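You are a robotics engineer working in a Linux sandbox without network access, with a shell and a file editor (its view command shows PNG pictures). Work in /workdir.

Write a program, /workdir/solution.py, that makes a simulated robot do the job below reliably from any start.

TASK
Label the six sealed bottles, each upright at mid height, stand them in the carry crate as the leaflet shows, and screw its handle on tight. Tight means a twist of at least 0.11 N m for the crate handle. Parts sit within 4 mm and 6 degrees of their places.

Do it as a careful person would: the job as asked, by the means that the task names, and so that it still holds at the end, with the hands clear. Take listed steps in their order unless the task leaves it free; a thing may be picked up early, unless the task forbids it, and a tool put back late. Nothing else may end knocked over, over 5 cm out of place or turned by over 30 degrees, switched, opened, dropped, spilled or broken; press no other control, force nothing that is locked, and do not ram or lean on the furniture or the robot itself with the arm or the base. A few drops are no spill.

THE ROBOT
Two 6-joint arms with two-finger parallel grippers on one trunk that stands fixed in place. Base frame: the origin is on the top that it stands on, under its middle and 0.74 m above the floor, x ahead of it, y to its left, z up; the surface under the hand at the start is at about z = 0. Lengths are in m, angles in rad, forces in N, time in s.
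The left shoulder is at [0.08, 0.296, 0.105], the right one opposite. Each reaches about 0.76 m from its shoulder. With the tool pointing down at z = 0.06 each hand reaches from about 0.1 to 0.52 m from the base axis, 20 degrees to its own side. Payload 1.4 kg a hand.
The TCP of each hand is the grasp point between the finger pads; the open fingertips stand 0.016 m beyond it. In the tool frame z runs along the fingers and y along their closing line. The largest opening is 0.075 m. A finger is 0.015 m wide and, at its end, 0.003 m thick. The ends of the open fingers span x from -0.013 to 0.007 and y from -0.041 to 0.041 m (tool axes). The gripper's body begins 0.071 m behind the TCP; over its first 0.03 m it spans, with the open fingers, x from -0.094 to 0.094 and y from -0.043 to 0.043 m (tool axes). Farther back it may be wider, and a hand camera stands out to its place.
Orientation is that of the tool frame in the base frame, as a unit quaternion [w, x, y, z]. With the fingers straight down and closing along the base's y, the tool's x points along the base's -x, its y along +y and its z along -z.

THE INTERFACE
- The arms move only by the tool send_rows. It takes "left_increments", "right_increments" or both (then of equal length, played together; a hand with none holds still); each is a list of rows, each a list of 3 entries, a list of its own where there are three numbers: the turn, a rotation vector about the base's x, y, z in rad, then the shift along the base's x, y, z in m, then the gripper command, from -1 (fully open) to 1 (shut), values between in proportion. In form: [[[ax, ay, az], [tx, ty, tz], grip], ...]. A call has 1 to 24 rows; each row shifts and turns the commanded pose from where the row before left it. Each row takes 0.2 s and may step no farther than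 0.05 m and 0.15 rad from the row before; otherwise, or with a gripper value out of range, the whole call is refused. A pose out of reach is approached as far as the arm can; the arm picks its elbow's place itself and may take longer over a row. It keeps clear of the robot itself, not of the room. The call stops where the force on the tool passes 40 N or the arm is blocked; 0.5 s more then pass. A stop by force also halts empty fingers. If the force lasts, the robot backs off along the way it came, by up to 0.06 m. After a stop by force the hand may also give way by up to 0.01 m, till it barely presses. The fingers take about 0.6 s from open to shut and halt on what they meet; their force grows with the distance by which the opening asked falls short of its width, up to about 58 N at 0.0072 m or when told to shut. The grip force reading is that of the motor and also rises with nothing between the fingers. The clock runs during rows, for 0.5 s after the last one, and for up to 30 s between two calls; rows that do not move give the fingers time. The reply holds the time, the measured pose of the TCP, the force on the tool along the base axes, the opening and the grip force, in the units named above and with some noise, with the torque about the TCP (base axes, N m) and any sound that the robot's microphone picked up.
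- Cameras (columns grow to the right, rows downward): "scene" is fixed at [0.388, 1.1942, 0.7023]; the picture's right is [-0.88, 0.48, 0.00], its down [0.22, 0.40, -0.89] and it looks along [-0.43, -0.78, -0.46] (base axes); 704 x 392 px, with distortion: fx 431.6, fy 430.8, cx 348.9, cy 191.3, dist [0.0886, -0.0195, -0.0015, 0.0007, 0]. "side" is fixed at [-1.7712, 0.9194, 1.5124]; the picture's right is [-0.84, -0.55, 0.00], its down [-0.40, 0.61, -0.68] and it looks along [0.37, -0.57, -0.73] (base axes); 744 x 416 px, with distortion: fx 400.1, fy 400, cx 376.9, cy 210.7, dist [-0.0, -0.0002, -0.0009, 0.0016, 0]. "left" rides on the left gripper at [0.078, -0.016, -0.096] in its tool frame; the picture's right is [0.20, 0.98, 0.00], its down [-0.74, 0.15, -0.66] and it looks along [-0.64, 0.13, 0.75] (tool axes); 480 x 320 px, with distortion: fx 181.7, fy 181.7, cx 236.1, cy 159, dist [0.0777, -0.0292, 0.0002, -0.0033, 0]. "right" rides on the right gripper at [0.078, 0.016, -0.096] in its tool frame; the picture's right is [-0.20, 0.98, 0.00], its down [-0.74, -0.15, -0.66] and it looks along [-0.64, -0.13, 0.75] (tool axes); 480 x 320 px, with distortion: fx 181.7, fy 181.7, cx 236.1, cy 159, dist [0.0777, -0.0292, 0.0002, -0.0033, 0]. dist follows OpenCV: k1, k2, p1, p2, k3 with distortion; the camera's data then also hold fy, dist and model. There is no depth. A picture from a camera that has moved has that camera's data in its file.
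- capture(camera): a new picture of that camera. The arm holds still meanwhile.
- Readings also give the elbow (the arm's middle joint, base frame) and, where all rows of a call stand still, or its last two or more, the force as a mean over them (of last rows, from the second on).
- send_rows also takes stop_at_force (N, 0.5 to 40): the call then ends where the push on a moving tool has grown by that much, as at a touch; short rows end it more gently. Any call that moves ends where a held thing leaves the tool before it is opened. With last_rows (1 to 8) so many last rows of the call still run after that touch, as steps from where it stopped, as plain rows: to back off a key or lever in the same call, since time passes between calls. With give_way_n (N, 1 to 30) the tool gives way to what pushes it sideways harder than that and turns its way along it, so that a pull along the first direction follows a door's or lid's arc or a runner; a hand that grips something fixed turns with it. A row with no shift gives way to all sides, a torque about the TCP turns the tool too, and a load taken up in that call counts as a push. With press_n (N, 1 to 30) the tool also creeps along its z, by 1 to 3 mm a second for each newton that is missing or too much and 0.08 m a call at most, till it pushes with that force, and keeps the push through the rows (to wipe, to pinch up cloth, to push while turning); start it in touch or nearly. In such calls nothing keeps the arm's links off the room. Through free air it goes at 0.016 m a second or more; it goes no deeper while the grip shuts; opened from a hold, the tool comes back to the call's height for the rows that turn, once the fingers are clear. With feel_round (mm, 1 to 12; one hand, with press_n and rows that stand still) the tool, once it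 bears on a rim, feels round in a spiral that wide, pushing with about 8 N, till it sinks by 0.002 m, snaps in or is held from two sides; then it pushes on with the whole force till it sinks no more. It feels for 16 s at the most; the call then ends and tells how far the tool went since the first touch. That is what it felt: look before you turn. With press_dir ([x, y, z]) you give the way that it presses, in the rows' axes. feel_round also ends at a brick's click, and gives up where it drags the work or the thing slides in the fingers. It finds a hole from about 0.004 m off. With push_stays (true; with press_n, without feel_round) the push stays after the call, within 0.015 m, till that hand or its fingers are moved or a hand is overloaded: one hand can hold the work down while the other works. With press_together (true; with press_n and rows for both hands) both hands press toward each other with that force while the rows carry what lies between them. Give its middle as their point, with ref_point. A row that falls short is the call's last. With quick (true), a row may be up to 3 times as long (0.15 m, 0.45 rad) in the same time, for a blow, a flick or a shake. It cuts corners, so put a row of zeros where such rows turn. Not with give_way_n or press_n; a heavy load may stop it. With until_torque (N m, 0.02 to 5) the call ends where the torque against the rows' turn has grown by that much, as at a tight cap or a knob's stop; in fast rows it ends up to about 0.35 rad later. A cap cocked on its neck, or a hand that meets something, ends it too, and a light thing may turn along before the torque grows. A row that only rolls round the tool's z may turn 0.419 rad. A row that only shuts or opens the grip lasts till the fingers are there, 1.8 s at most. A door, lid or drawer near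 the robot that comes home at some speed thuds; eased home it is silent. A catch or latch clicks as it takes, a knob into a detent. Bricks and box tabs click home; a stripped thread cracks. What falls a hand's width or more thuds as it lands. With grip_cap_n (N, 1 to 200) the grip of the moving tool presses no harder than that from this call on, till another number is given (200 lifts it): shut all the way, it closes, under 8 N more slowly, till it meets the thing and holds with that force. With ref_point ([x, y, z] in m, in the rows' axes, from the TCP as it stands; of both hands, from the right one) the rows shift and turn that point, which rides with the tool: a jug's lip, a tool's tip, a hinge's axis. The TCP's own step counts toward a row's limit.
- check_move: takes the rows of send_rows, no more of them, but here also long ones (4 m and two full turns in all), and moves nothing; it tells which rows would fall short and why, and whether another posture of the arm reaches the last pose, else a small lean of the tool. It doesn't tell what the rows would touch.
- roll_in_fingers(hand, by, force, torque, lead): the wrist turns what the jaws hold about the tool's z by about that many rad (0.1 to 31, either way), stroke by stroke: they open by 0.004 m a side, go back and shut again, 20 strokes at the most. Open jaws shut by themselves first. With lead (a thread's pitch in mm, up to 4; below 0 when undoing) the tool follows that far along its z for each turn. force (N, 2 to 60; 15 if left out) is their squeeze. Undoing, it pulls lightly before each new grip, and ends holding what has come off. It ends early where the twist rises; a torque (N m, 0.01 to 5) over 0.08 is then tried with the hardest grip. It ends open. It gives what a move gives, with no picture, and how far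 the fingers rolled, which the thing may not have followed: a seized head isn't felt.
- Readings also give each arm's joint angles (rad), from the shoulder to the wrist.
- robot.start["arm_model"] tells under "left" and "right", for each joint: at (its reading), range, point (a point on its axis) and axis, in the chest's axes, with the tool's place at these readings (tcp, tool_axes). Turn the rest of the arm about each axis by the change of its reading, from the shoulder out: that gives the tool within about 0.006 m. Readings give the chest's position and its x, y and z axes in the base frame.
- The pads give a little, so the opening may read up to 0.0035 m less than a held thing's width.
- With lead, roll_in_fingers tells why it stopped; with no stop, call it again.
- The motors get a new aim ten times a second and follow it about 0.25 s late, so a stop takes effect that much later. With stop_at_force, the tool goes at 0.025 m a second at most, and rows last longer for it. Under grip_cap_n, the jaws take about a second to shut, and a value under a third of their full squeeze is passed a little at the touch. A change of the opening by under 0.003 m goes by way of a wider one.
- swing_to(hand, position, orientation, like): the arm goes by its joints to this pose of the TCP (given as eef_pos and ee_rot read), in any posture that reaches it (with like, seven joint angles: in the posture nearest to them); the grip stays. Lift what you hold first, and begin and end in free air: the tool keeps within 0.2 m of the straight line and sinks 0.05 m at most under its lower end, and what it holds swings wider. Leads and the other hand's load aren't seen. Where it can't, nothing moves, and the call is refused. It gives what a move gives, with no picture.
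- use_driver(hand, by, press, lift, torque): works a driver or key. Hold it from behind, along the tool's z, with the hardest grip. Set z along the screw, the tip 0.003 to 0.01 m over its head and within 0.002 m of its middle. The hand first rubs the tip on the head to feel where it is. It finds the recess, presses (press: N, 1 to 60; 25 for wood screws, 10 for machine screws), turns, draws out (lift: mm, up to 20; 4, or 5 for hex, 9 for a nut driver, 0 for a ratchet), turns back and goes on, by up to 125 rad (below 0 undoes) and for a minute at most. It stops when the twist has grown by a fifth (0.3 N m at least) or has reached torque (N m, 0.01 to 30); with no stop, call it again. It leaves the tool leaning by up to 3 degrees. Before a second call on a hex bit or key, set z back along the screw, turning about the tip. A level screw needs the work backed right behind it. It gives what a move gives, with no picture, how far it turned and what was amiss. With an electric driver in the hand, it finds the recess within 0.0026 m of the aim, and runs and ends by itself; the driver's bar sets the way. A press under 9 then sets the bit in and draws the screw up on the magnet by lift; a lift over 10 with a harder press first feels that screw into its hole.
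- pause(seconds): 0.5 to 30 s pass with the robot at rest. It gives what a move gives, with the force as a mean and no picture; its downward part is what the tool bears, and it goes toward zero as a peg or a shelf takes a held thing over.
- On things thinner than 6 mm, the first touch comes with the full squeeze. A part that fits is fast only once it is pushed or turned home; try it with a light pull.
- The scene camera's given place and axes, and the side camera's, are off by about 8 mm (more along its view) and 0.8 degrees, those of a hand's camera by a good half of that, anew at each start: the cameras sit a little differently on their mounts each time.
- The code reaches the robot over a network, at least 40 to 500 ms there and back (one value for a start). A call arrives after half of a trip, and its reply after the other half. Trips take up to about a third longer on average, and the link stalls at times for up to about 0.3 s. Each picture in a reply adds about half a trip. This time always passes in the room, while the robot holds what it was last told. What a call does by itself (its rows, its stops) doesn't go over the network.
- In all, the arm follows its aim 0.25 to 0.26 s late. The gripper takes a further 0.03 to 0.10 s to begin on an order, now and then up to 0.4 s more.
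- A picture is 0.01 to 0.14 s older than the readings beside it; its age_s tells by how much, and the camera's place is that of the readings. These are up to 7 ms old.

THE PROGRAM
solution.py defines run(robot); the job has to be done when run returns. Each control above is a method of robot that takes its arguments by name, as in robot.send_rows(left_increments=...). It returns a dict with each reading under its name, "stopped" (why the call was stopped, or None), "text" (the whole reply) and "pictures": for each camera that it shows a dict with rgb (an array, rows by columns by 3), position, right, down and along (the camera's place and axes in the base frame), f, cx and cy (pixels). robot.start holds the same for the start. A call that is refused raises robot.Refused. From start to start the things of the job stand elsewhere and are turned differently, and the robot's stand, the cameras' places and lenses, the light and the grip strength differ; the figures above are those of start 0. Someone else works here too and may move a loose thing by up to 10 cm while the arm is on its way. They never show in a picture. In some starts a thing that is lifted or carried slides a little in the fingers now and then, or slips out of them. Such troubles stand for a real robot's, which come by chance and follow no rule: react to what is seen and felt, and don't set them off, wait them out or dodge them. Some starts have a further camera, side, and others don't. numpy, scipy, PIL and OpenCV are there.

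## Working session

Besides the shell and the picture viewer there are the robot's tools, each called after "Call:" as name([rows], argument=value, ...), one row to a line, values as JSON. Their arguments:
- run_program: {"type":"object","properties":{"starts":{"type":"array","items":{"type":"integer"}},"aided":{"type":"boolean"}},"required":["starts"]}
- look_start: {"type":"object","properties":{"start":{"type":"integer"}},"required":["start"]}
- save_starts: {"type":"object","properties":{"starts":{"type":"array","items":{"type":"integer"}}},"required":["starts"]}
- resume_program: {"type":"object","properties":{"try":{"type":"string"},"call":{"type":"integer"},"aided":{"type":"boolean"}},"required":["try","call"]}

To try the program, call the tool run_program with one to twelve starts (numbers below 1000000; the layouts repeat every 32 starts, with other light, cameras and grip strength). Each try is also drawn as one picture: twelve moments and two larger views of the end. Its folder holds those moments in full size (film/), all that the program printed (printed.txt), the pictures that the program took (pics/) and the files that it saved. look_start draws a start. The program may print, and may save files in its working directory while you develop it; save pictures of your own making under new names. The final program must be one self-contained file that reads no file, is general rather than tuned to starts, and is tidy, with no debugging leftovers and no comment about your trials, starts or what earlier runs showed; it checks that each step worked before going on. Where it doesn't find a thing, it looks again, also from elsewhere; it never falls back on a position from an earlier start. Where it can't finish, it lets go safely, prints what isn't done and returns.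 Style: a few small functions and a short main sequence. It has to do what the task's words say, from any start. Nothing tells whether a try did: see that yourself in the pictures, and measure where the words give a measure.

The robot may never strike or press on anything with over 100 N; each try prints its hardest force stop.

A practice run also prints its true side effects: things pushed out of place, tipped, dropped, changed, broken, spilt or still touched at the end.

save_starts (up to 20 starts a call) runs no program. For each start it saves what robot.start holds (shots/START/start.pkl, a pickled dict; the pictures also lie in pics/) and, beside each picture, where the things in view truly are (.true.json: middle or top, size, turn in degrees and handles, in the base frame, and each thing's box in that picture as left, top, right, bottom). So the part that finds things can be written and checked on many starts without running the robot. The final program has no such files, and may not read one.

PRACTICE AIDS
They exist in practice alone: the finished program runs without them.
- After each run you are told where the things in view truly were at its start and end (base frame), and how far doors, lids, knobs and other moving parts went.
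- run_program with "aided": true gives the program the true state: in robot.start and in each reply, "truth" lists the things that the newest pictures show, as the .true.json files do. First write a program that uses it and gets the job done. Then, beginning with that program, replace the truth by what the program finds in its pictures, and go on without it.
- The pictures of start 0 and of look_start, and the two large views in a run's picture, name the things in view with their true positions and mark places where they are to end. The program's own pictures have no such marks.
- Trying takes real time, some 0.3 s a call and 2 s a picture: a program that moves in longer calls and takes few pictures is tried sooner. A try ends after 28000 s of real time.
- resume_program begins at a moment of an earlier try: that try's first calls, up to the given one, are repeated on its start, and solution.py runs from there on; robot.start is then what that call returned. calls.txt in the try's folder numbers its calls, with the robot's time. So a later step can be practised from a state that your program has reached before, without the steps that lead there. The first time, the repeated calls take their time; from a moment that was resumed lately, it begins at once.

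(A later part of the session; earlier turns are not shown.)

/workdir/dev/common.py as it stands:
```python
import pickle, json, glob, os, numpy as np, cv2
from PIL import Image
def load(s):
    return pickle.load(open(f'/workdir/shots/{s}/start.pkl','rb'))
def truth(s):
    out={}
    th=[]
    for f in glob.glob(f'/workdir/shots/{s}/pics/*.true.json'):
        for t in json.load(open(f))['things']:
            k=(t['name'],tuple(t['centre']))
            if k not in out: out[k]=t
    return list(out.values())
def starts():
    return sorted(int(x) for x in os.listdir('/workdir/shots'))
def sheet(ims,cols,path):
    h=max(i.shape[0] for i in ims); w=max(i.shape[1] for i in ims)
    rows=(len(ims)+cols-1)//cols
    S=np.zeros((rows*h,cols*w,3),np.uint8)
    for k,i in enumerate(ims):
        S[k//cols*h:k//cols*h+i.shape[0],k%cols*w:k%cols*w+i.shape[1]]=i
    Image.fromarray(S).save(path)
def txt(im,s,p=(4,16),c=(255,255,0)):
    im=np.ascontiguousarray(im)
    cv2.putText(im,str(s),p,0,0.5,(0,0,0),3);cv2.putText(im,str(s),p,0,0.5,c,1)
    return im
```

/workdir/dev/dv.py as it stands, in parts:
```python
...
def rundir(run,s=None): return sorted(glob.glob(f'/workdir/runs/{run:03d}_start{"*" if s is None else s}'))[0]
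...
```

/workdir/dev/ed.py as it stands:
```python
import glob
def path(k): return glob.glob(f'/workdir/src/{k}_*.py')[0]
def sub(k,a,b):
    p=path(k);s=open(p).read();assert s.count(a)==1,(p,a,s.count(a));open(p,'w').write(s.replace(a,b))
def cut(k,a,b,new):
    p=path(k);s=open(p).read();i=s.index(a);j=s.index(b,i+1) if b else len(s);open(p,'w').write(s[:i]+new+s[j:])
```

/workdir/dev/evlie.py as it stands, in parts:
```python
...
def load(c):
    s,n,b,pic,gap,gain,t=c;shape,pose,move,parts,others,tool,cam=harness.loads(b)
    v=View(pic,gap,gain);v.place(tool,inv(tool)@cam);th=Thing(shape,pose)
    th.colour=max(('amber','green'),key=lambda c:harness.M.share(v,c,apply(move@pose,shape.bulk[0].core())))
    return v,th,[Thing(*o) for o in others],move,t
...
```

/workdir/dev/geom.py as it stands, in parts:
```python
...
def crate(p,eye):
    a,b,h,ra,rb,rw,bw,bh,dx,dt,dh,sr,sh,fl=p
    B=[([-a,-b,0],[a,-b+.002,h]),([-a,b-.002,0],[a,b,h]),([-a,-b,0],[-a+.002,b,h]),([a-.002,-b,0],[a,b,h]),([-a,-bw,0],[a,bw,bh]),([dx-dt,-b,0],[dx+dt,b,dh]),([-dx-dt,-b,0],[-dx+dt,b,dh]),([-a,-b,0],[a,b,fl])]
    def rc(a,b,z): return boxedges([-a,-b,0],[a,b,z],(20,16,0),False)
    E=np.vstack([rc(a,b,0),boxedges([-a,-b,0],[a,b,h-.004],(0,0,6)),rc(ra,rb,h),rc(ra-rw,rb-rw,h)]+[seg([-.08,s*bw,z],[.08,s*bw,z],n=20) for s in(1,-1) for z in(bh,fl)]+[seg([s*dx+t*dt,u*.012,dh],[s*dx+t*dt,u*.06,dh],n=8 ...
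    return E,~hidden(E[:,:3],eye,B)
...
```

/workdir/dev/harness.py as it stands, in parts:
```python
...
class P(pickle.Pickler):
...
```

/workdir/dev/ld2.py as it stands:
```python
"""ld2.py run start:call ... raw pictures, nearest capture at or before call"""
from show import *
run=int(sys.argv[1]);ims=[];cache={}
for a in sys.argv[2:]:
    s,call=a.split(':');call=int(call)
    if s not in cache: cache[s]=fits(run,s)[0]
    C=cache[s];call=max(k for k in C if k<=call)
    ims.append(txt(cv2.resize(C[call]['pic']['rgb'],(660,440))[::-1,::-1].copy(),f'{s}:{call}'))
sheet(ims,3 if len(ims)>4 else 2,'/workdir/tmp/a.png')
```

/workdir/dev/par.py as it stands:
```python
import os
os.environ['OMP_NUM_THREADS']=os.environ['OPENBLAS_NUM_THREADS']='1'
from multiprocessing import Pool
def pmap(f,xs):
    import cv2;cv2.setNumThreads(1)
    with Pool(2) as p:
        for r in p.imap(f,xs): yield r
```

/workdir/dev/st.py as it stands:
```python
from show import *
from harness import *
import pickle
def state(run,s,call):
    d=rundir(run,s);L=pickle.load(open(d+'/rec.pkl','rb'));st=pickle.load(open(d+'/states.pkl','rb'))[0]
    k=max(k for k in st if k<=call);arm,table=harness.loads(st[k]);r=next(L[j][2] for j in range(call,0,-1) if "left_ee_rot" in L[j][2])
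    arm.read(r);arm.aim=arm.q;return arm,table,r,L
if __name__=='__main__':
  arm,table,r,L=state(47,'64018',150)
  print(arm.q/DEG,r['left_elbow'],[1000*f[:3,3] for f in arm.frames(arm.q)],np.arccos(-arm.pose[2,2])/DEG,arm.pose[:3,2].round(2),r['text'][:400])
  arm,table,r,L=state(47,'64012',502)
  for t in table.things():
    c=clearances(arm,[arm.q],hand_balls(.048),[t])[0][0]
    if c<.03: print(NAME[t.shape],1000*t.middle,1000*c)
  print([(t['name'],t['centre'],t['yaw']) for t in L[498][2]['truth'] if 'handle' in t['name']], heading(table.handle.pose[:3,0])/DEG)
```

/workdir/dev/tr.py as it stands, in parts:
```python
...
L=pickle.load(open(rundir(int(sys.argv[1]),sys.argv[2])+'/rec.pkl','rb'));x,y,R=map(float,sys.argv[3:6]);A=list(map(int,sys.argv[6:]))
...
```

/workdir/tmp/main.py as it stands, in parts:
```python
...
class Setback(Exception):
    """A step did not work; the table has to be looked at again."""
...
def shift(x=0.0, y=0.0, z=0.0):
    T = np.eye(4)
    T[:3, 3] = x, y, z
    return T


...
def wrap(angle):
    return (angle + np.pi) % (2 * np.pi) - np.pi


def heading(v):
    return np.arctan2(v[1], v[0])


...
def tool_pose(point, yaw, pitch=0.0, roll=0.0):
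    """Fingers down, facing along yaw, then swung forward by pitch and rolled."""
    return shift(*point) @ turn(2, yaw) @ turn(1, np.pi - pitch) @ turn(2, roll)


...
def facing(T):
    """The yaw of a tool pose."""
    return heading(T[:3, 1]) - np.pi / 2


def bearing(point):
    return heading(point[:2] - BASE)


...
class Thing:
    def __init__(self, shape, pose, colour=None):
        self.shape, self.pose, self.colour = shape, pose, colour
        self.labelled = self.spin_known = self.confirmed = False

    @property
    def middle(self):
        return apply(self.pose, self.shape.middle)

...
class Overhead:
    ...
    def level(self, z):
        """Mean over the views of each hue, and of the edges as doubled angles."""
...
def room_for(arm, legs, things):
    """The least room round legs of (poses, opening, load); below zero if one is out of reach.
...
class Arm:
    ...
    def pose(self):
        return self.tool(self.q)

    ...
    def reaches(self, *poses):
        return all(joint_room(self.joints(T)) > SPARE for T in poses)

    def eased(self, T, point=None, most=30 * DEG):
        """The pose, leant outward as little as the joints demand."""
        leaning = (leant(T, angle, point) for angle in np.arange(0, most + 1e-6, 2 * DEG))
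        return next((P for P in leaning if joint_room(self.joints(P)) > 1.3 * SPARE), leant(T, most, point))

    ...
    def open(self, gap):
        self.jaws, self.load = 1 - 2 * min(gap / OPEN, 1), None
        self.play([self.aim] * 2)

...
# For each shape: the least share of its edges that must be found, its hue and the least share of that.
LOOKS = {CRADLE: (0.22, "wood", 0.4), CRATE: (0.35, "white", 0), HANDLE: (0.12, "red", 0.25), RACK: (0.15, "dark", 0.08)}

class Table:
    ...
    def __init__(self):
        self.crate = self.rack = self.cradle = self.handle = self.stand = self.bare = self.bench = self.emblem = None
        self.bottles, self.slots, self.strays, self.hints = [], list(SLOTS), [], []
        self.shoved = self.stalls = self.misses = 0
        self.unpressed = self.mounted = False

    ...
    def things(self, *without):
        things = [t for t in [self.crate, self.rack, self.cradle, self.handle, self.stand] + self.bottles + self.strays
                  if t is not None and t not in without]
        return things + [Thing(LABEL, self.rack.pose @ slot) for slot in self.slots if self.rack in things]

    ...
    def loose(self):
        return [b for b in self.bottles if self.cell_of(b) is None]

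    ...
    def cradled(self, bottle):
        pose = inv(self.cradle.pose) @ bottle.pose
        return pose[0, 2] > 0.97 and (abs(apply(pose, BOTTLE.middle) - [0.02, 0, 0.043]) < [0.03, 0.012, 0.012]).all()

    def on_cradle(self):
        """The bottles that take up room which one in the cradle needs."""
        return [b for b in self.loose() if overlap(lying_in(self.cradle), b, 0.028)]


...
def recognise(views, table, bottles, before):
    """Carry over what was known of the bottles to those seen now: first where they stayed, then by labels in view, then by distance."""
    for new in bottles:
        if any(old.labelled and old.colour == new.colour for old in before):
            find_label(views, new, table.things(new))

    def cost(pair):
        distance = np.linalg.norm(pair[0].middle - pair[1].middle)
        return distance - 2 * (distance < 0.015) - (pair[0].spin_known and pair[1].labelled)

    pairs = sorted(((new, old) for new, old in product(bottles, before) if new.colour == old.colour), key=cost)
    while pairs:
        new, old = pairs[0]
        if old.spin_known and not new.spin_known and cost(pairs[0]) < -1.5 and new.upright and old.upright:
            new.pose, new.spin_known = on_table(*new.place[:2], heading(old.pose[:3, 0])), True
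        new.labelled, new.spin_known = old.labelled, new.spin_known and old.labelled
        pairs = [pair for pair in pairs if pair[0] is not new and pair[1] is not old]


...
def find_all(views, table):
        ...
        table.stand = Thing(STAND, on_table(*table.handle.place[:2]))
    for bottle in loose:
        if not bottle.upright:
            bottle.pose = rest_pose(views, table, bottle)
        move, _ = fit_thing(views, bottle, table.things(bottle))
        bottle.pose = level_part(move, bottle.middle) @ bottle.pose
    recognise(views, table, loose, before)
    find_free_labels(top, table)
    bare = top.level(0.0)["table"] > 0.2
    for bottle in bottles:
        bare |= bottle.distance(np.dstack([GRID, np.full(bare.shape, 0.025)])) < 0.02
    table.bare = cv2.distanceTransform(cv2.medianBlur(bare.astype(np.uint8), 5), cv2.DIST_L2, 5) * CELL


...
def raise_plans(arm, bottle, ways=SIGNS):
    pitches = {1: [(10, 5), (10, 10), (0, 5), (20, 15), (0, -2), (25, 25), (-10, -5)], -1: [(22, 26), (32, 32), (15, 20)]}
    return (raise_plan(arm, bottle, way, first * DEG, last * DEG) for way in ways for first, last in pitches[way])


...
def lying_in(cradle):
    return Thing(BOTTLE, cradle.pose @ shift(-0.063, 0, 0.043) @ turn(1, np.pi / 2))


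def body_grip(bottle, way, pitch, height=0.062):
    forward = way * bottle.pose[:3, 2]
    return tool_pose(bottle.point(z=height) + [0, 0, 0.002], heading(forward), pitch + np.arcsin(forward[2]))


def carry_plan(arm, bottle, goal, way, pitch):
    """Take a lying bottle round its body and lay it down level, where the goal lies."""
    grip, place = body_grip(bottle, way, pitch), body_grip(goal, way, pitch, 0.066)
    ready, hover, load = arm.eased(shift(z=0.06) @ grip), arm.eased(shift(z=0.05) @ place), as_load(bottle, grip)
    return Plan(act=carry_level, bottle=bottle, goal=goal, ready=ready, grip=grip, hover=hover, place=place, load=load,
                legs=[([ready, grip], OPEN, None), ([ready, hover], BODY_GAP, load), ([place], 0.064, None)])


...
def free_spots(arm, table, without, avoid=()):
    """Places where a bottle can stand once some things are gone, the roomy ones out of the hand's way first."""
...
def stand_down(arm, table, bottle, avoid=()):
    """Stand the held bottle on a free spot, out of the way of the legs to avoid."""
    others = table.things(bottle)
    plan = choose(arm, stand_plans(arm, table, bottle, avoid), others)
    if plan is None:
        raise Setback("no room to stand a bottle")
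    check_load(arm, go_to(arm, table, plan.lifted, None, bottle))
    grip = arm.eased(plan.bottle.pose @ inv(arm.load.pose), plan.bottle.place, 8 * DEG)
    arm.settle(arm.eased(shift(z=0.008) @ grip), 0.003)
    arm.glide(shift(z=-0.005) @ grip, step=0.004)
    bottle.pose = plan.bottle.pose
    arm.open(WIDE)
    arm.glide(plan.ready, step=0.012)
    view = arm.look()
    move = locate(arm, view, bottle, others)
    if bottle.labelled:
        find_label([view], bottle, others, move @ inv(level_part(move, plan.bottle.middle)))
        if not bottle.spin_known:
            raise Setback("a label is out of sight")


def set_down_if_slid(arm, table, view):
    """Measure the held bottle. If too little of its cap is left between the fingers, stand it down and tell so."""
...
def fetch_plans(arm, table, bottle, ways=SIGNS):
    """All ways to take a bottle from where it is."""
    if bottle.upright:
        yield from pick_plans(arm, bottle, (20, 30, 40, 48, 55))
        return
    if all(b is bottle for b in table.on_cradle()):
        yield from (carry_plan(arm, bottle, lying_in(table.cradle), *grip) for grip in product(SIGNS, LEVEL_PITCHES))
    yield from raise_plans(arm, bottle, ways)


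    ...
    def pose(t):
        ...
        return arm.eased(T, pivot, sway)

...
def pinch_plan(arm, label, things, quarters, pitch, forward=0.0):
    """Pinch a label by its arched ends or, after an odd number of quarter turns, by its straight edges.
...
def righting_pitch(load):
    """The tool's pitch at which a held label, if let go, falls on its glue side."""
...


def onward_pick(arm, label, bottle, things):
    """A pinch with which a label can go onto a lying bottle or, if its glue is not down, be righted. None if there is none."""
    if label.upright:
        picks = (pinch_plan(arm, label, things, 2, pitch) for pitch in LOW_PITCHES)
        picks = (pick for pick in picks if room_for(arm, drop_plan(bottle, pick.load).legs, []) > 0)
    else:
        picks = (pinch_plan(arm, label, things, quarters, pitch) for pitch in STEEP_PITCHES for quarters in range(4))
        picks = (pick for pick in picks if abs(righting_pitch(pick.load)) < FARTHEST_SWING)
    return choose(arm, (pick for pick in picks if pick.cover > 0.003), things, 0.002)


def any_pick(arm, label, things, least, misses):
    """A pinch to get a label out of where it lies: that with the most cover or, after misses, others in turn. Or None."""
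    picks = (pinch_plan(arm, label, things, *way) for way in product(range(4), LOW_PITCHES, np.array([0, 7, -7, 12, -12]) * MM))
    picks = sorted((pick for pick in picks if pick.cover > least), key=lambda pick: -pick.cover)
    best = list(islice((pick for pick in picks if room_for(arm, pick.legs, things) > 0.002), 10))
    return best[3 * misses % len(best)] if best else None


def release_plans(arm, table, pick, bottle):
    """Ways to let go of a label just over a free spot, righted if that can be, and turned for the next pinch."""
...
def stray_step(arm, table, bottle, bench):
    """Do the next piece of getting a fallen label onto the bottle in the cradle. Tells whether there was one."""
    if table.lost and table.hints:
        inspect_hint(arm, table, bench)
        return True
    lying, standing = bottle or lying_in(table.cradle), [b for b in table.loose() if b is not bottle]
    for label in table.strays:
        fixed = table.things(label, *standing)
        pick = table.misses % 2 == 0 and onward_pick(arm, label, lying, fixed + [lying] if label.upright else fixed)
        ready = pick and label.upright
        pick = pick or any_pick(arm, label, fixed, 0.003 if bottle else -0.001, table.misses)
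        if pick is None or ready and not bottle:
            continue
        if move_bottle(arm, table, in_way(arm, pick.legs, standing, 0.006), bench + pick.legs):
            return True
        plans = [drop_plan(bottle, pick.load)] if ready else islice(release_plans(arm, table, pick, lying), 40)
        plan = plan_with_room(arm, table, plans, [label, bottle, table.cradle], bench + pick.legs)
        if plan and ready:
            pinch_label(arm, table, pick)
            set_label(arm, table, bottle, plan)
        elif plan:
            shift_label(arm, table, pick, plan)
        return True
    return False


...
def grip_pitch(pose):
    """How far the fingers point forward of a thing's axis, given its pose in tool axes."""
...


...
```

```bash
cd /workdir; F='share\|views 19\|fit label views\|settle\|offsets\|label None\|true height'; echo == 4; grep -v "$F" runs/049_start400004/log.txt | cut -c1-200 | awk '/^\[593/,0'; echo == 10;  grep -v "$F" runs/049_start400010/log.txt | cut -c1-250 | awk '/^\[350/,/^\[4[2-9][0-9]/'; grep -v "$F" runs/049_start400010/log.txt | cut -c1-200 | awk '/^\[584/,0' | grep -v LABELS; echo == 11; grep -v "$F" runs/049_start400011/log.txt | cut -c1-300 | awk '/^\[438/,/^\[500/'
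```

```text
== 4
[593 t1111] pick_up
   596 fit bottle views 1 move [-3.7  1.4 -0.1] rot [-0.1  0.4 -0. ] hits 0.51 err [-4.4  2.3] z 79.0 tilt 0 yaw -92.2/39.0
   601 gap 32.0 > 32.0
[601 t1152] put_in_crate
   604 load [ 5.8 -0.3 -5.5] [ 0.1  1.4 -0. ] err [3.8 0.1] z 151.0 tilt 11 yaw 156.4/-72.0
   604 fit crate views 1 move [1.7 0.9 0.9] rot [ 0.2  0.2 -0.4] hits 0.58 err [3.2 0.1] z 31.0 tilt 0 yaw 66.7/-113.0
   614 lower_in True
[617 t1186] carry_level
   619 fit bottle views 1 move [ 2.8  2.7 -1. ] rot [-0.   0.  -0.6] hits 0.58 err [2.2 3.9] z 25.0 tilt 90 yaw -123.9/-33.0
   624 gap 48.3 > 48.3
   626 fit cradle views 1 move [-0.1 -0.7 -0. ] rot [0.  0.  0.1] hits 0.29 err [-0.3  1.5] z 18.0 tilt 0 yaw -91.7/-91.0
[631 t1220] raise_up
   634 fit bottle views 1 move [ 1.7 -8.4  0.8] rot [-0.1  0.   0.2] hits 0.57 err [ 1.  -2.4] z 43.0 tilt 90 yaw -91.5/-6.0
   640 gap 32.4 > 31.9
   642 load [-28.6  -0.7   6.6] [  0.3 -14.   -0. ] err [ 1.6 -3.7] z 123.0 tilt 10 yaw -92.1/-88.0
[642 t1245] stand_down r 0.21 az 18
   645 load [-1.7 -1.2 -0.5] [ 0.5 -0.9  0. ] err [-3.9 -1.3] z 98.0 tilt 3 yaw 154.4/158.0
   651 fit bottle views 1 move [6.4 0.5 0.8] rot [0.3 0.1 0. ] hits 0.55 err [-0.2 -0.9] z 79.0 tilt 0 yaw 155.0/159.0
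   651 PRINT setback: a label is out of sight
== 10
[350 t773] survey
   slots 1 hints [] False
   LABELS [([145, 534, 77], 90, -85.0), ([54, 518, 75], 90, 44.0), ([139, 718, 15], 115, 82.0), ([82, 74, 75], 90, -109.0), ([176, 172, 75], 90, 152.0)]
[390 t824] pick_up
   392 fit bottle views 1 move [0.3 0.4 0.7] rot [ 0.   0.1 -0. ] hits 0.40 err [7.8 6.4] z 79.0 tilt 0 yaw 0.0/77.0
   396 gap 30.7 > 30.7
[396 t863] stand_down r 0.60 az 43
   398 load [-7.6  0.9 -0.1] [-0.3 -2.4  0. ] err [ 3.5 13. ] z 87.0 tilt 3 yaw 42.7/120.0
   404 fit bottle views 1 move [-0.8  5.7  3.5] rot [-0.1  0.1 -0. ] hits 0.34 err [1.6 8.3] z 79.0 tilt 0 yaw 41.6/119.0
[404 t881] pick_up
   406 fit bottle views 1 move [-0.3 -0.9  1.3] rot [-0.1  0.2  0. ] hits 0.37 err [1.3 7.4] z 79.0 tilt 0 yaw 41.6/119.0
   411 gap 31.5 > 31.5
[411 t895] lay_in_cradle r 0.32 az 85
   414 load [ 0.   0.8 -4.7] [-0.2 -1.4  0. ] err [0. 1.] z 130.0 tilt 31 yaw -135.5/-50.0
   414 fit cradle views 1 move [-3.2 -1.9  0.3] rot [-0.   0.   0.1] hits 0.41 err [-1.5  1. ] z 18.0 tilt 0 yaw -90.8/-91.0
[421 t922] take_label
[584 t1302] carry_level
   587 fit bottle views 1 move [ 2.8 -7.7  0.6] rot [-0.  -0.   1.1] hits 0.46 err [ 5.6 -1.5] z 25.0 tilt 90 yaw -8.7/81.0
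   592 gap 48.8 > 48.8
   595 fit cradle views 1 move [-4.8 -3.8  0. ] rot [ 0.  -0.   0.4] hits 0.21 err [-7.3 -0.8] z 18.0 tilt 0 yaw -90.4/-91.0
   595 PRINT setback: a thing is not where it was
[595 t1332] let_go
[597 t1336] put_back
   600 load [ 1.7  0.3 -8.5] [0.  2.8 0. ] err [4.4 0.4] z 86.0 tilt 90 yaw 171.8/82.0
[607 t1362] survey
   slots 0 hints [] False
[647 t1415] carry_level
   650 fit bottle views 1 move [ 3.2 -7.9  0.8] rot [0.  0.2 1.4] hits 0.40 err [ 4.6 -0.7] z 25.0 tilt 90 yaw 170.3/81.0
   655 gap 48.8 > 48.8
   656 STOP stopped in row 7 (left hand): the held thing left the tool; the commanded pose is now the measured one 
   656 PRINT setback: stopped in row 7 (left hand): the held thing left the tool; the commanded pose is now the measured one
[656 t1456] let_go
[659 t1461] survey
   slots 0 hints [] False
[699 t1510] carry_level
   702 fit bottle views 1 move [ 2.4 -7.1  0.6] rot [0.  0.2 1.1] hits 0.45 err [ 7.5 -1.2] z 25.0 tilt 90 yaw 172.4/83.0
   708 gap 48.8 > 48.8
   711 fit cradle views 1 move [-2.5 -2.6  0.4] rot [0.1 0.1 0.3] hits 0.33 err [-0.6  0.2] z 18.0 tilt 0 yaw -90.6/-91.0
[716 t1580] raise_up
   718 fit bottle views 1 move [-1.7 -1.3 -0.3] rot [ 0.1 -0.  -0.2] hits 0.45 err [-2.5 -3.7] z 46.0 tilt 98 yaw 89.2/-6.0
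   723 gap 32.6 > 32.4
   725 load [29.9 -0.  -0.7] [ 0.1 10.5 -0. ] err [ 0.6 -0.2] z 118.0 tilt 27 yaw -86.4/45.0
[725 t1600] stand_down r 0.21 az 19
   728 load [-1.7 -0.2  1.2] [ 0.1 -0.7 -0. ] err [-3.5  3.1] z 96.0 tilt 4 yaw 134.5/-90.0
   734 fit bottle views 1 move [ 2.2 -3.6  0.4] rot [ 0.2  0.1 -0. ] hits 0.57 err [-3.4  3. ] z 79.0 tilt 0 yaw 135.0/-90.0
   734 PRINT setback: a label is out of sight
== 11
[438 t1000] survey
   slots 0 hints [[204, 132]] False
   LABELS [([255, 432, 78], 90, -72.0), ([16, 511, 73], 90, -76.0), ([207, 132, 16], 173, 5.0), ([215, 504, 75], 90, -21.0), ([90, 574, 76], 90, -92.0), ([135, 453, 75], 90, -3.0)]
[477 t1052] inspect_hint
   479 read [204. 132.  12.] (array([204.9, 131.8,  20.1]), 175, 5) [([0.207, 0.132, 0.016], 173, 5.0)]
[479 t1088] shift_label
[479 t1088] pinch_label
   485 sink 0.028 0.0166
   491 gap 40.1 > 40.1
   pinched cover 3.1 over 0.0 room 0.0
[498 t1145] inspect_hint
   500 read [419.2 571.5   0. ] (array([421.5, 573.9,   6.8]), 179, 36) [([0.423, 0.573, 0.004], 180, -144.0)]
   500 PRINT setback: a place is out of reach
[500 t1146] let_go
```

```bash
cd /workdir; cat src/k_crate.py
```

```text
# ------------------------------------------------------------------- crate

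CRATE_PITCH = 15
# A bottle's way into a cell: its bottom's shift toward the side it leans to and its height (mm), its lean (degrees).
ENTRY = [(-5, 78, 15), (-5, 54, 15), (-5, 45, 15), (-5, 39, 15), (4, 35, 15), (3, 27, 8), (1, 17, 4), (0, 8, 2), (0, 0, 0)]
# How far (mm) the hand may trail each of the later ones before the bottle counts as stuck.
TRAIL = (7, 7, 7.5, 11, 13, 13, 11)
RETRIES = np.array([[0, 0], [0, 4], [0, -4], [-7, 0], [7, 0], [-5, 6], [-5, -6], [5, 6], [5, -6]]) * MM


def row_of(table, colour):
    """The numbers of the cells for a colour. Amber takes the row toward the robot, unless a row is begun."""
    begun = [(table.cell_of(b) < 3) == (b.colour == "amber") for b in table.bottles if table.cell_of(b) is not None]
    amber_first = begun[0] if begun else table.crate.pose[0, 1] < 0
    return range(3) if amber_first == (colour == "amber") else range(3, 6)


def grip_yaw(table, bottle):
    """From where to grip a standing bottle so that its label looks outward when the hand faces the crate."""
    cell = table.crate.pose @ CELLS[row_of(table, bottle.colour)[1]]
    return bearing(cell[:3, 3]) + heading(bottle.pose[:3, 0]) - heading(cell[:3, 0])


def way_in(arm, cell, side, load):
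    """The tool's poses for the ENTRY into a cell; the low edge of the leaning bottom finds the opening."""
    frame = shift(*cell[:3, 3]) @ turn(2, side)
    upright = inv(frame) @ cell @ inv(load.pose)
    return [arm.eased(frame @ shift(s * MM, 0, z * MM) @ turn(1, lean * DEG) @ upright,
                      apply(frame, [0, 0, max(z * MM, 0.03)]), 4 * DEG) for s, z, lean in ENTRY]


def entry_plan(arm, cell, pitch, aside, side):
    """Bring a bottle to a cell from a side; its grip has a pitch and is turned aside from facing the cell."""
    cap = apply(cell, [0, 0, CAP_HEIGHT])
    load = as_load(Thing(BOTTLE, cell), tool_pose(cap, bearing(cap) + aside, pitch))
    path = way_in(arm, cell, side, load)
    look = arm.eased(shift(0.07 * np.cos(side), 0.07 * np.sin(side)) @ path[0])
    clear = arm.eased(path[-1] @ shift(z=-0.045))
    return Plan(cell=cell, side=side, look=look, load=load,
                legs=[([look], CAP_GAP, load), (path[::2], CAP_GAP, None), ([path[-1], clear], 0.042, None)])


def open_sides(table, cell):
    """The directions in which no crated bottle stands beside a cell, those toward the arm first."""
    gaps = np.array([b.place - cell[:3, 3] for b in table.crated()] + [[1, 1, 0]])[:, :2]
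    for side in bearing(cell[:3, 3]) + np.pi + ASIDE * 1.25:
        lane = np.outer(np.arange(0, 0.1, 0.01), [np.cos(side), np.sin(side)])
        if np.linalg.norm(gaps[:, None] - lane, axis=2).min() > 0.054:
            yield side


def crate_plans(arm, table, bottles, number):
    """Ways to take one of some standing bottles to a cell with its label outward."""
    cell, fixed = table.crate.pose @ CELLS[number], table.things(table.crate, *table.loose())
    for pitch, aside in product((CRATE_PITCH, 19, 24), ASIDE[:7] * 0.75):
        entries = (entry_plan(arm, cell, pitch * DEG, aside, side) for side in open_sides(table, cell))
        for entry in islice((e for e in entries if room_for(arm, e.legs, fixed) > 0.005), 2):
            for bottle in bottles:
                pick = pick_plan(arm, bottle, bottle.pose @ inv(entry.load.pose))
                if arm.reaches(pick.ready, pick.grip, pick.lifted):
                    yield Plan(pick=pick, entry=entry, number=number, legs=pick.legs + entry.legs)


def lower_in(arm, path):
    """Go down a way in with a light shiver. If the bottle sticks, go back up and tell so."""
    for k, trail in enumerate(TRAIL, 1):
        poses = straight(path[k - 1], path[k], 0.002)
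        arm.play([arm.joints(T) + 0.3 * SHIVER * (-1) ** n for n, T in enumerate(poses)] + [arm.joints(path[k])])
        if arm.pose[2, 3] - path[k][2, 3] > trail * MM:
            arm.glide(*path[k - 1::-1], step=0.006)
            return False
    return True


def put_in_crate(arm, table, plan):
    bottle, entry = plan.pick.bottle, plan.entry
    for attempt, offset in enumerate(RETRIES):
        if attempt % 3 == 0:
            if attempt:
                arm.glide(entry.look, step=0.01)
            else:
                arm.travel(entry.look, table.things(bottle))
                arm.settle(entry.look, tries=1)
            view = arm.look()
            if set_down_if_slid(arm, table, view):
                return
            cell = table.crate.pose @ CELLS[plan.number]
            cell = locate_crate(arm, view, table) @ cell
        path = way_in(arm, shift(*apply(turn(2, entry.side), [*offset, 0])) @ cell, entry.side, arm.load)
        arm.glide(path[0], step=0.01)
        arm.settle(path[1], 0.001)
        if lower_in(arm, path[1:]):
            break
    else:
        arm.glide(path[0], entry.look, step=0.01)
        raise Setback("the bottle does not go into its cell")
    arm.glide(shift(z=-0.003) @ path[-1], step=0.004)
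    bottle.pose = table.crate.pose @ CELLS[plan.number]
    arm.open(0.042)
    arm.glide(arm.eased(path[-1] @ shift(z=-0.045)), step=0.01)


def locate_crate(arm, view, table):
    """Locate the crate together with the bottles in it."""
    crated = table.crated()
    others = table.things(table.crate, arm.load.thing, *crated)
    move = locate(arm, view, table.crate, others, [(CRATE, np.eye(4))] + [(BOTTLE, cell) for cell in crated.values()])
    for bottle, cell in crated.items():
        bottle.pose = table.crate.pose @ cell
    return move


def crating_step(arm, table):
    """Do the next piece of filling the crate, far cells first. Tells whether there was one."""
    taken = [table.cell_of(b) for b in table.bottles]
    empty = [n for n in range(6) if n not in taken]
    if not empty:
        return False
    number = max(empty, key=lambda n: reach((table.crate.pose @ CELLS[n])[:3, 3]))
    bottles = [b for b in table.loose() if number in row_of(table, b.colour)]
    bottles.sort(key=lambda b: np.linalg.norm(b.middle - table.crate.place))
    blocked = []
    for plan in crate_plans(arm, table, [b for b in bottles if b.upright and b.spin_known], number):
        if room_for(arm, plan.pick.legs, table.things(*table.loose())) > 0.002:
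            plan.in_way = in_way(arm, plan.legs, [b for b in table.loose() if b is not plan.pick.bottle], 0.007)
            if not plan.in_way:
                pick_up(arm, table, plan.pick)
                put_in_crate(arm, table, plan)
                return True
            blocked.append(plan)
    plan = min(blocked, key=lambda p: len(p.in_way), default=Plan(in_way=[], legs=[]))
    if not move_bottle(arm, table, plan.in_way + bottles, plan.legs):
        raise Setback("no bottle can be got at")
    return True
```

```bash
cd /workdir/dev; cat tr.py | head -12; python - <<'E'
from dv import *
d=rundir(49,400010);L=pickle.load(open(d+'/rec.pkl','rb'))
for k in list(range(699,735)):
    n,kw,r=L[k]
    T=r.get('truth') or []
    b=[(t['centre'],t['tilt'],t['yaw']) for t in T if t['name']=='sealed bottle' and t['centre'][0]<.33]
    l=[(t['centre'],t['tilt'],t['yaw']) for t in T if t['name']=='sticky label' and t['centre'][0]<.33]
    print(k,n[:4],np.round(1000*np.array(r.get('left_eef_pos',[0]*3))),r.get('left_finger_gap'),b,l)
E
python ld2.py 49 400010:702 400010:711 400010:718 400010:725
```

```text
"""tr.py run start x y radius a b [a b ...]: live truth near a place"""
import pickle,numpy as np,sys
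from dv import *
L=pickle.load(open(rundir(int(sys.argv[1]),sys.argv[2])+'/rec.pkl','rb'));x,y,R=map(float,sys.argv[3:6]);A=list(map(int,sys.argv[6:]))
for a,b in zip(A[::2],A[1::2]):
  for k in range(a,b+1):
    r=L[k][2]; T=r.get('truth') or []
    if 'left_eef_pos' not in r: print(k,'capture');continue
    near=[t for t in T if np.hypot(t['centre'][0]-x,t['centre'][1]-y)<R]
    print(k,len(L[k][1].get('left_increments',[])),np.round(1000*np.array(r['left_eef_pos'])).astype(int),r['left_ft_force'],round(1000*r['left_finger_gap'],1),*[f"{t['name'][-6:]}{[round(1000*c) for c in t['centre']]} {t['yaw']:.0f}/{t.get('tilt')}" for t in near])
699 capt [0 0 0] None [([0.149, 0.692, 0.025], 90, 83.0)] [([0.15, 0.713, 0.019], 105, 84.0)]
700 send [122. 656. 236.] 0.0751 [([0.149, 0.692, 0.025], 90, 83.0)] [([0.15, 0.713, 0.019], 105, 84.0)]
701 send [125. 706.  88.] 0.0751 [([0.149, 0.692, 0.025], 90, 83.0)] [([0.15, 0.713, 0.019], 105, 84.0)]
702 capt [0 0 0] None [([0.149, 0.692, 0.025], 90, 83.0)] [([0.15, 0.713, 0.019], 105, 84.0)]
703 send [130. 700.  23.] 0.0751 [([0.149, 0.692, 0.025], 90, 83.0)] [([0.15, 0.713, 0.019], 105, 84.0)]
704 send [133. 699.  24.] 0.0751 [([0.149, 0.692, 0.025], 90, 83.0)] [([0.15, 0.713, 0.019], 105, 84.0)]
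705 send [134. 697.  24.] 0.0751 [([0.149, 0.692, 0.025], 90, 83.0)] [([0.15, 0.713, 0.019], 105, 84.0)]
706 send [134. 697.  24.] 0.0488 [([0.149, 0.689, 0.025], 90, 82.0)] [([0.149, 0.709, 0.019], 104, 83.0)]
707 send [134. 697.  24.] 0.0488 [([0.149, 0.689, 0.025], 90, 82.0)] [([0.149, 0.71, 0.019], 104, 83.0)]
708 send [134. 697.  73.] 0.0488 [([0.149, 0.691, 0.073], 90, 82.0)] [([0.15, 0.711, 0.067], 105, 82.0)]
709 send [322. 390. 288.] 0.0488 [([0.325, 0.386, 0.293], 66, 101.0)] [([0.326, 0.407, 0.291], 92, 167.0)]
710 send [257. 387.  92.] 0.0488 [([0.256, 0.378, 0.097], 91, -1.0)] [([0.276, 0.38, 0.091], 104, -3.0)]
711 capt [0 0 0] None [([0.256, 0.378, 0.097], 91, -1.0)] [([0.276, 0.38, 0.091], 104, -3.0)]
712 send [255. 383.  53.] 0.0488 [([0.255, 0.373, 0.058], 90, -1.0)] [([0.276, 0.375, 0.053], 103, -2.0)]
713 send [258. 384.  55.] 0.0487 [([0.258, 0.374, 0.06], 91, -2.0)] [([0.278, 0.376, 0.054], 102, -6.0)]
714 send [260. 385.  46.] 0.0487 [([0.26, 0.374, 0.052], 95, -4.0)] [([0.281, 0.376, 0.047], 102, -17.0)]
715 send [261. 384.  46.] 0.0637 [([0.257, 0.372, 0.046], 98, -6.0)] [([0.278, 0.374, 0.044], 97, -49.0)]
716 send [262. 385.  92.] 0.0637 [([0.257, 0.372, 0.046], 98, -6.0)] [([0.278, 0.374, 0.044], 97, -49.0)]
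717 send [264. 300. 100.] 0.0536 [([0.257, 0.372, 0.046], 98, -6.0)] [([0.278, 0.374, 0.044], 97, -49.0)]
718 capt [0 0 0] None [([0.257, 0.372, 0.046], 98, -6.0)] [([0.278, 0.374, 0.044], 97, -49.0)]
719 send [260. 299.  45.] 0.0536 [([0.257, 0.372, 0.046], 98, -6.0)] [([0.278, 0.374, 0.044], 97, -49.0)]
720 send [257. 297.  40.] 0.0536 [([0.257, 0.372, 0.046], 98, -6.0)] [([0.278, 0.374, 0.044], 97, -49.0)]
721 send [257. 297.  40.] 0.0326 [([0.257, 0.372, 0.046], 98, -7.0)] [([0.278, 0.374, 0.044], 97, -49.0)]
722 send [257. 297.  40.] 0.0326 [([0.257, 0.372, 0.046], 98, -7.0)] [([0.278, 0.374, 0.044], 97, -49.0)]
723 send [250. 351. 190.] 0.0324 [([0.263, 0.384, 0.118], 27, 45.0)] [([0.289, 0.38, 0.012], 180, -4.0)]
724 send [250. 351. 190.] 0.0321 [([0.263, 0.383, 0.118], 27, 45.0)] [([0.289, 0.38, 0.012], 180, -4.0)]
725 capt [0 0 0] None [([0.263, 0.383, 0.118], 27, 45.0)] [([0.289, 0.38, 0.012], 180, -4.0)]
726 send [244. 512. 313.] 0.0321 [([0.256, 0.512, 0.23], 9, -164.0)] [([0.289, 0.38, 0.012], 180, -4.0)]
727 send [220. 532. 178.] 0.0321 [([0.229, 0.527, 0.096], 4, -90.0)] [([0.289, 0.38, 0.012], 180, -4.0)]
728 capt [0 0 0] None [([0.229, 0.527, 0.096], 4, -90.0)] [([0.289, 0.38, 0.012], 180, -4.0)]
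729 send [218. 531. 161.] 0.0321 [([0.225, 0.523, 0.08], 3, -90.0)] [([0.289, 0.38, 0.012], 180, -4.0)]
730 send [218. 534. 165.] 0.0321 [([0.225, 0.526, 0.084], 2, -90.0)] [([0.289, 0.38, 0.012], 180, -4.0)]
731 send [216. 533. 161.] 0.0321 [([0.223, 0.525, 0.079], 2, -90.0)] [([0.289, 0.38, 0.012], 180, -4.0)]
732 send [216. 534. 159.] 0.0658 [([0.226, 0.523, 0.079], 0, -90.0)] [([0.289, 0.38, 0.012], 180, -4.0)]
733 send [232. 521. 199.] 0.0658 [([0.226, 0.523, 0.079], 0, -90.0)] [([0.289, 0.38, 0.012], 180, -4.0)]
734 capt [0 0 0] None [([0.226, 0.523, 0.079], 0, -90.0)] [([0.289, 0.38, 0.012], 180, -4.0)]
```

View /workdir/tmp/a.png

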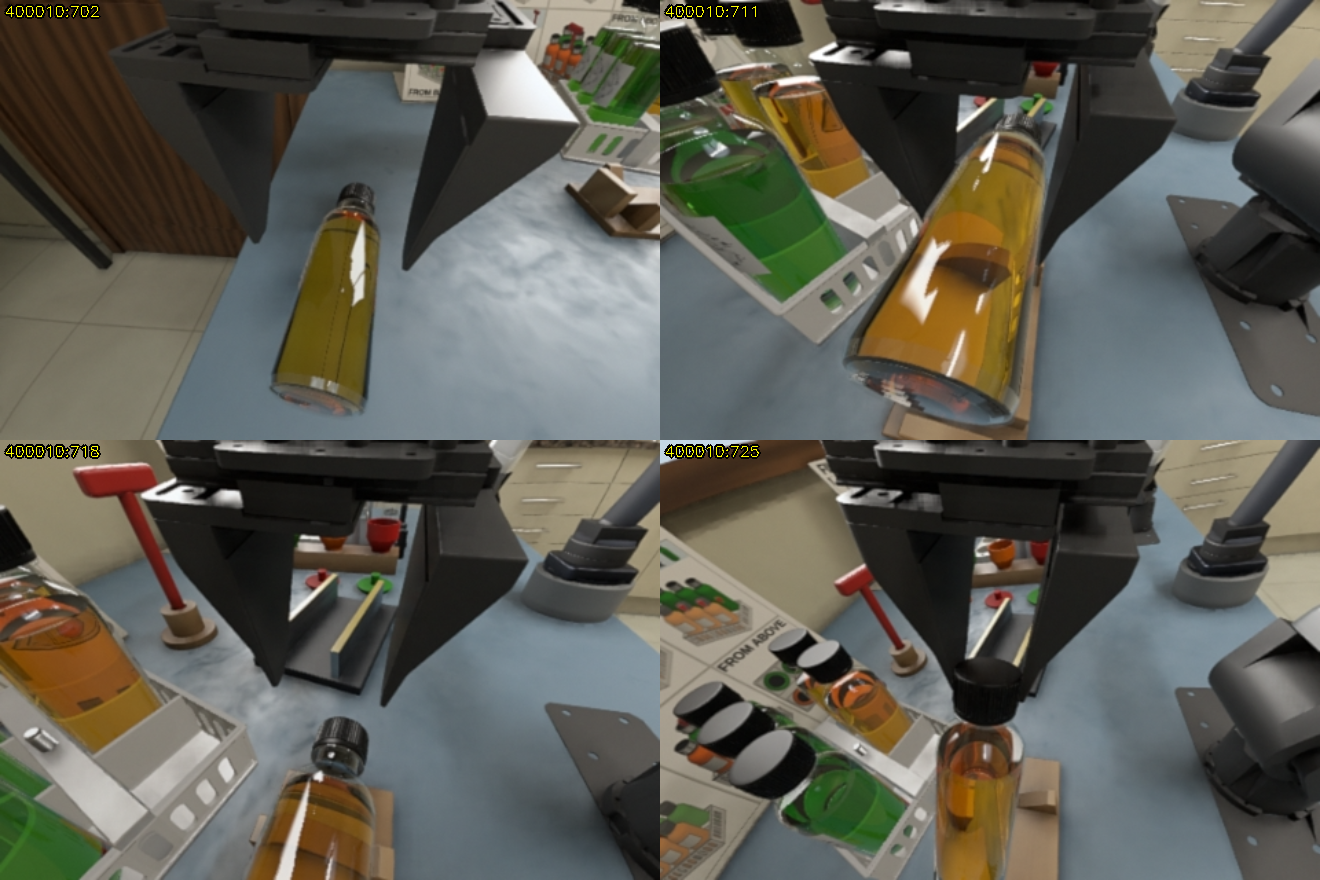

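```bash
cd /workdir/dev; cat > /tmp/t1.py <<'E'
from st import *
import time
arm,table,r,L=state(49,'400011',500)
print(len(table.strays),[ (1000*l.middle,np.arccos(l.pose[2,2])/DEG,heading(l.pose[:3,1])/DEG) for l in table.strays],table.misses)
label=table.strays[0];bottle=next(b for b in table.bottles if table.cradled(b))
print([(1000*b.middle[:2]).round() for b in table.bottles],1000*table.crate.place)
standing=[b for b in table.loose() if b is not bottle];fixed=table.things(label,*standing)
pick=onward_pick(arm,label,bottle,fixed);print('onward',pick and (pick.cover,pick.width,righting_pitch(pick.load)/DEG,grip_pitch(pick.load.pose)/DEG,(facing(pick.hover)-bearing(label.middle))/DEG))
for pitch in STEEP_PITCHES:
  for q in range(4):
    p=pinch_plan(arm,label,fixed,q,pitch);print(int(pitch/DEG),q,'cover %.1f'%(1000*p.cover),'right %.0f'%(righting_pitch(p.load)/DEG),'aside %.0f'%(wrap(facing(p.hover)-bearing(label.middle))/DEG),'room %.1f'%(1000*room_for(arm,p.legs,fixed)))
pk=pick or any_pick(arm,label,fixed,.003,0)
t=time.time();P=list(islice(release_plans(arm,table,pk,bottle),40));print(len(P),time.time()-t)
sp=free_spots(arm,table,[label,*table.loose()]);print(len(sp))
for p in P[:5]: print(1000*p.spot,room_for(arm,p.legs,table.things(label,*table.loose())))
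E
PYTHONPATH=$PYTHONPATH:. python /tmp/t1.py
```

```text
1 [(array([421.55, 573.93,   4.21]), np.float64(178.86527041161375), np.float64(126.03081196414581))] 0
[array([202., 312.]), array([ 35., 520.]), array([111., 581.]), array([278., 442.]), array([224., 530.]), array([136., 479.])] [361.92 284.61   0.  ]
onward (np.float64(0.006316208129588517), 0.0368, np.float64(-76.3107927383445), np.float64(-136.3107927383445), np.float64(-91.10824624250147))
43 0 cover 0.6 right -76 aside -1 room 88.6
43 1 cover 6.3 right -76 aside -91 room 77.8
43 2 cover -1000.0 right -78 aside 179 room -1000.0
43 3 cover 6.2 right -78 aside 89 room 67.1
-38 0 cover -1000.0 right 83 aside -1 room -1000.0
-38 1 cover 8.8 right 83 aside -91 room 57.1
-38 2 cover -1000.0 right 81 aside 179 room -1000.0
-38 3 cover 9.0 right 81 aside 89 room 58.2
35 0 cover -0.1 right -84 aside -1 room 93.6
35 1 cover 5.8 right -84 aside -91 room 78.9
35 2 cover -1000.0 right -86 aside 179 room -1000.0
35 3 cover 5.7 right -86 aside 89 room 71.2
-32 0 cover -1000.0 right 89 aside -1 room -1000.0
-32 1 cover 8.6 right 89 aside -91 room 60.8
-32 2 cover -1000.0 right 87 aside 179 room -1000.0
-32 3 cover 8.8 right 87 aside 89 room 75.5
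0 0.28300952911376953
61
```

```bash
cd /workdir/dev; cat >> /tmp/t1.py <<'E'
print((1000*sp[:,:2]).astype(int).tolist())
for pitch in STEEP_PITCHES:
  for q in (1,3):
    p=pinch_plan(arm,label,fixed,q,pitch);t=time.time();P=list(islice(release_plans(arm,table,p,bottle),40));print(int(pitch/DEG),q,len(P),'%.1f'%(time.time()-t))
fx=table.things(label,*table.loose())+[bottle]
for pitch in (-76*DEG,83*DEG):
  n=0;m=0
  for spot,aside in product(sp,1.28*ASIDE):
    place=tool_pose(spot+[0,0,.05],bearing(spot)+aside,pitch);hover=arm.eased(shift(z=.04)@place)
    n+=arm.reaches(place,hover);m+=room_for(arm,[([hover,place],.048,None)],fx)>.006
  print(pitch/DEG,n,m)
im=np.clip(table.bare/.055*255,0,255).astype(np.uint8)
im=cv2.cvtColor(im,cv2.COLOR_GRAY2BGR)
for s in sp: 
    i=((s[:2]-GRID[0,0])/CELL).astype(int);cv2.circle(im,tuple(i.tolist()),1,(0,0,255),-1)
cv2.imwrite('/workdir/tmp/a.png',cv2.resize(im,None,fx=2.5,fy=2.5)[::-1])
print(GRID[0,0],GRID[-1,-1],CELL)
E
PYTHONPATH=$PYTHONPATH:. python /tmp/t1.py | tail -13
```

```text
61
[[200, 469], [232, 467], [184, 481], [217, 480], [202, 493], [234, 492], [219, 505], [203, 517], [72, 519], [-5, 489], [13, 494], [33, 498], [73, 499], [53, 499], [167, 468], [245, 452], [131, 464], [113, 471], [14, 474], [93, 476], [215, 455], [34, 478], [74, 479], [54, 479], [149, 455], [183, 457], [254, 197], [294, 413], [402, 463], [320, 576], [402, 135], [410, 445], [427, 457], [419, 475], [420, 127], [410, 493], [337, 587], [351, 573], [129, -93], [426, 504], [405, 538], [324, 626], [339, 613], [416, 521], [381, 570], [394, 554], [368, 585], [354, 599], [410, 565], [356, 624], [371, 611], [384, 596], [398, 581], [422, 549], [433, 533], [438, 561], [449, 544], [426, 577], [414, 593], [401, 608], [387, 622]]
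43 1 0 0.3
43 3 1 0.3
-38 1 40 0.8
-38 3 37 0.5
35 1 40 0.4
35 3 40 0.5
-32 1 40 0.6
-32 3 40 0.6
-76.0 48 0
83.0 173 146
[-0.2 -0.4] [0.76 0.96] 0.004
```

View /workdir/tmp/a.png

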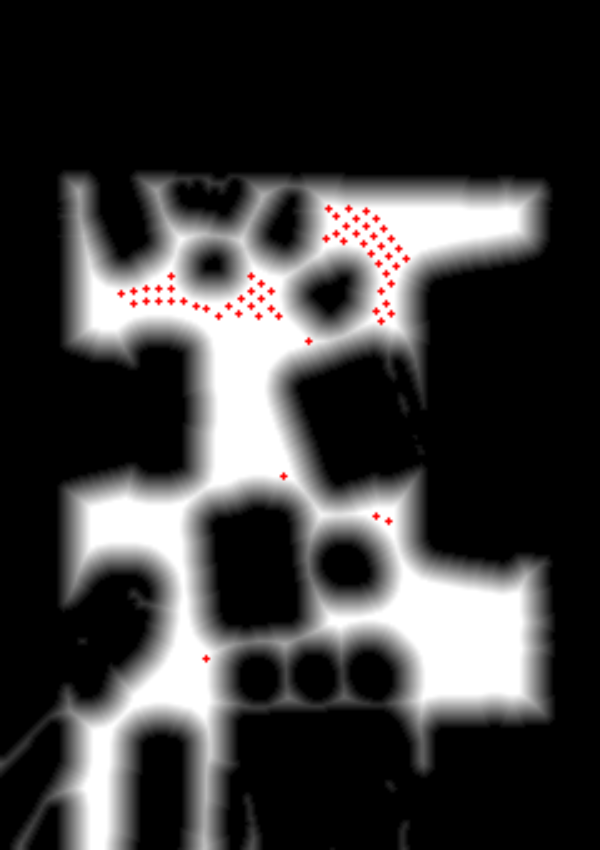

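```bash
cd /workdir; sed -n 5,8p runs/049_start400002/calls.txt | cut -c1-400; ls runs/049_start400002/pics | head -5; cat runs/049_start400002/pics/$(ls runs/049_start400002/pics | grep json | sed -n 12p) | head -c 700; cd dev; cat > /tmp/e1.py <<'E'
from ed import *
sub('f','''CRADLE: (0.22, "wood", 0.4)''','''CRADLE: (0.18, "wood", 0.4)''')
sub('f','''    bare = top.level(0.0)["table"] > 0.2
''','''    bare = (top.level(0.0)["table"] > 0.2) | (table.bare > 0)
''')
sub('f','''        self.crate = self.rack = self.cradle = self.handle = self.stand = self.bare = self.bench = self.emblem = None
''','''        self.crate = self.rack = self.cradle = self.handle = self.stand = self.bench = self.emblem = None
        self.bare = np.zeros(GRID.shape[:2])
''')
sub('f','''        new.labelled, new.spin_known = old.labelled, new.spin_known and old.labelled
''','''        new.labelled, new.spin_known = old.labelled, new.spin_known and old.labelled
        new.searches = 0 if new.spin_known else old.searches
''')
sub('b','''        self.labelled = self.spin_known = self.confirmed = False
''','''        self.labelled = self.spin_known = self.confirmed = False
        self.searches = 0
''')
sub('g','''        if not bottle.spin_known:
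            raise Setback("a label is out of sight")
''','''        if not bottle.spin_known:
            bottle.searches += 1
            bottle.labelled = bottle.searches % 4 > 0
            raise Setback("a label is out of sight" if bottle.labelled else "a label has come off")
''')
sub('g','''body_grip(goal, way, pitch, 0.066)''','''body_grip(goal, way, pitch, 0.0675)''')
sub('g','''    if all(b is bottle for b in table.on_cradle()):
        yield from (carry_plan(arm, bottle, lying_in(table.cradle), *grip) for grip in product(SIGNS, LEVEL_PITCHES))
    yield from raise_plans(arm, bottle, ways)
''','''    raises = raise_plans(arm, bottle, ways)
    if bottle.labelled:
        yield from raises
    if all(b is bottle for b in table.on_cradle()):
        yield from (carry_plan(arm, bottle, lying_in(table.cradle), *grip) for grip in product(SIGNS, LEVEL_PITCHES))
    yield from raises
''')
sub('i','''def onward_pick(arm, label, bottle, things):''','''def onward_pick(arm, label, bottle, things, usable=bool):''')
sub('i','''(pick for pick in picks if pick.cover > 0.003), things, 0.002)''','''(pick for pick in picks if pick.cover > 0.003 and usable(pick)), things, 0.002)''')
sub('i','''def any_pick(arm, label, things, least, misses):''','''def any_pick(arm, label, things, least, misses, usable):''')
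sub('i','''if room_for(arm, pick.legs, things) > 0.002), 10))''','''if room_for(arm, pick.legs, things) > 0.002 and usable(pick)), 10))''')
sub('i','''    for label in table.strays:
        fixed = table.things(label, *standing)
        pick = table.misses % 2 == 0 and onward_pick(arm, label, lying, fixed + [lying] if label.upright else fixed)
        ready = pick and label.upright
        pick = pick or any_pick(arm, label, fixed, 0.003 if bottle else -0.001, table.misses)
''','''
    def can_let_go(pick):
        return any(release_plans(arm, table, pick, lying))

    for label in table.strays:
        fixed = table.things(label, *standing)
        pick = table.misses % 2 == 0 and (onward_pick(arm, label, lying, fixed + [lying]) if label.upright
                                          else onward_pick(arm, label, lying, fixed, can_let_go))
        ready = pick and label.upright
        pick = pick or any_pick(arm, label, fixed, 0.003 if bottle else -0.001, table.misses, can_let_go)
''')
E
PYTHONPATH=. python /tmp/e1.py; grep -n "bare" dry.py dry2.py | head; grep -n "any_pick\|onward_pick" *.py | head
```

```text
5 10.5 s send_rows
6 10.6 s capture
7 12.1 s send_rows
8 12.2 s capture
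000_left.json
000_left.png
000_right.json
000_right.png
000_scene.json
{"position": [0.1038, 0.3284, 0.2793], "right": [-0.8661, 0.4888, -0.1043], "down": [0.072, 0.3285, 0.9417], "along": [0.4945, 0.8082, -0.3198], "f": 181.7, "cx": 236.1, "cy": 159.0, "fy": 181.7, "dist": [0.0777, -0.0292, 0.0002, -0.0033, 0], "model": "radial", "age_s": 0.025}dry.py:16:    X,Y=GRID[...,0],GRID[...,1];bare=(X>-.04)&(X<.56)&(Y<max(ymax,.45))&(Y>t.rack.place[1]-.06)&~((X>lf[0]-.097)&(abs(Y-lf[1])<.21))
dry.py:17:    t.bare=cv2.distanceTransform(bare.astype(np.uint8),cv2.DIST_L2,5)*CELL
```

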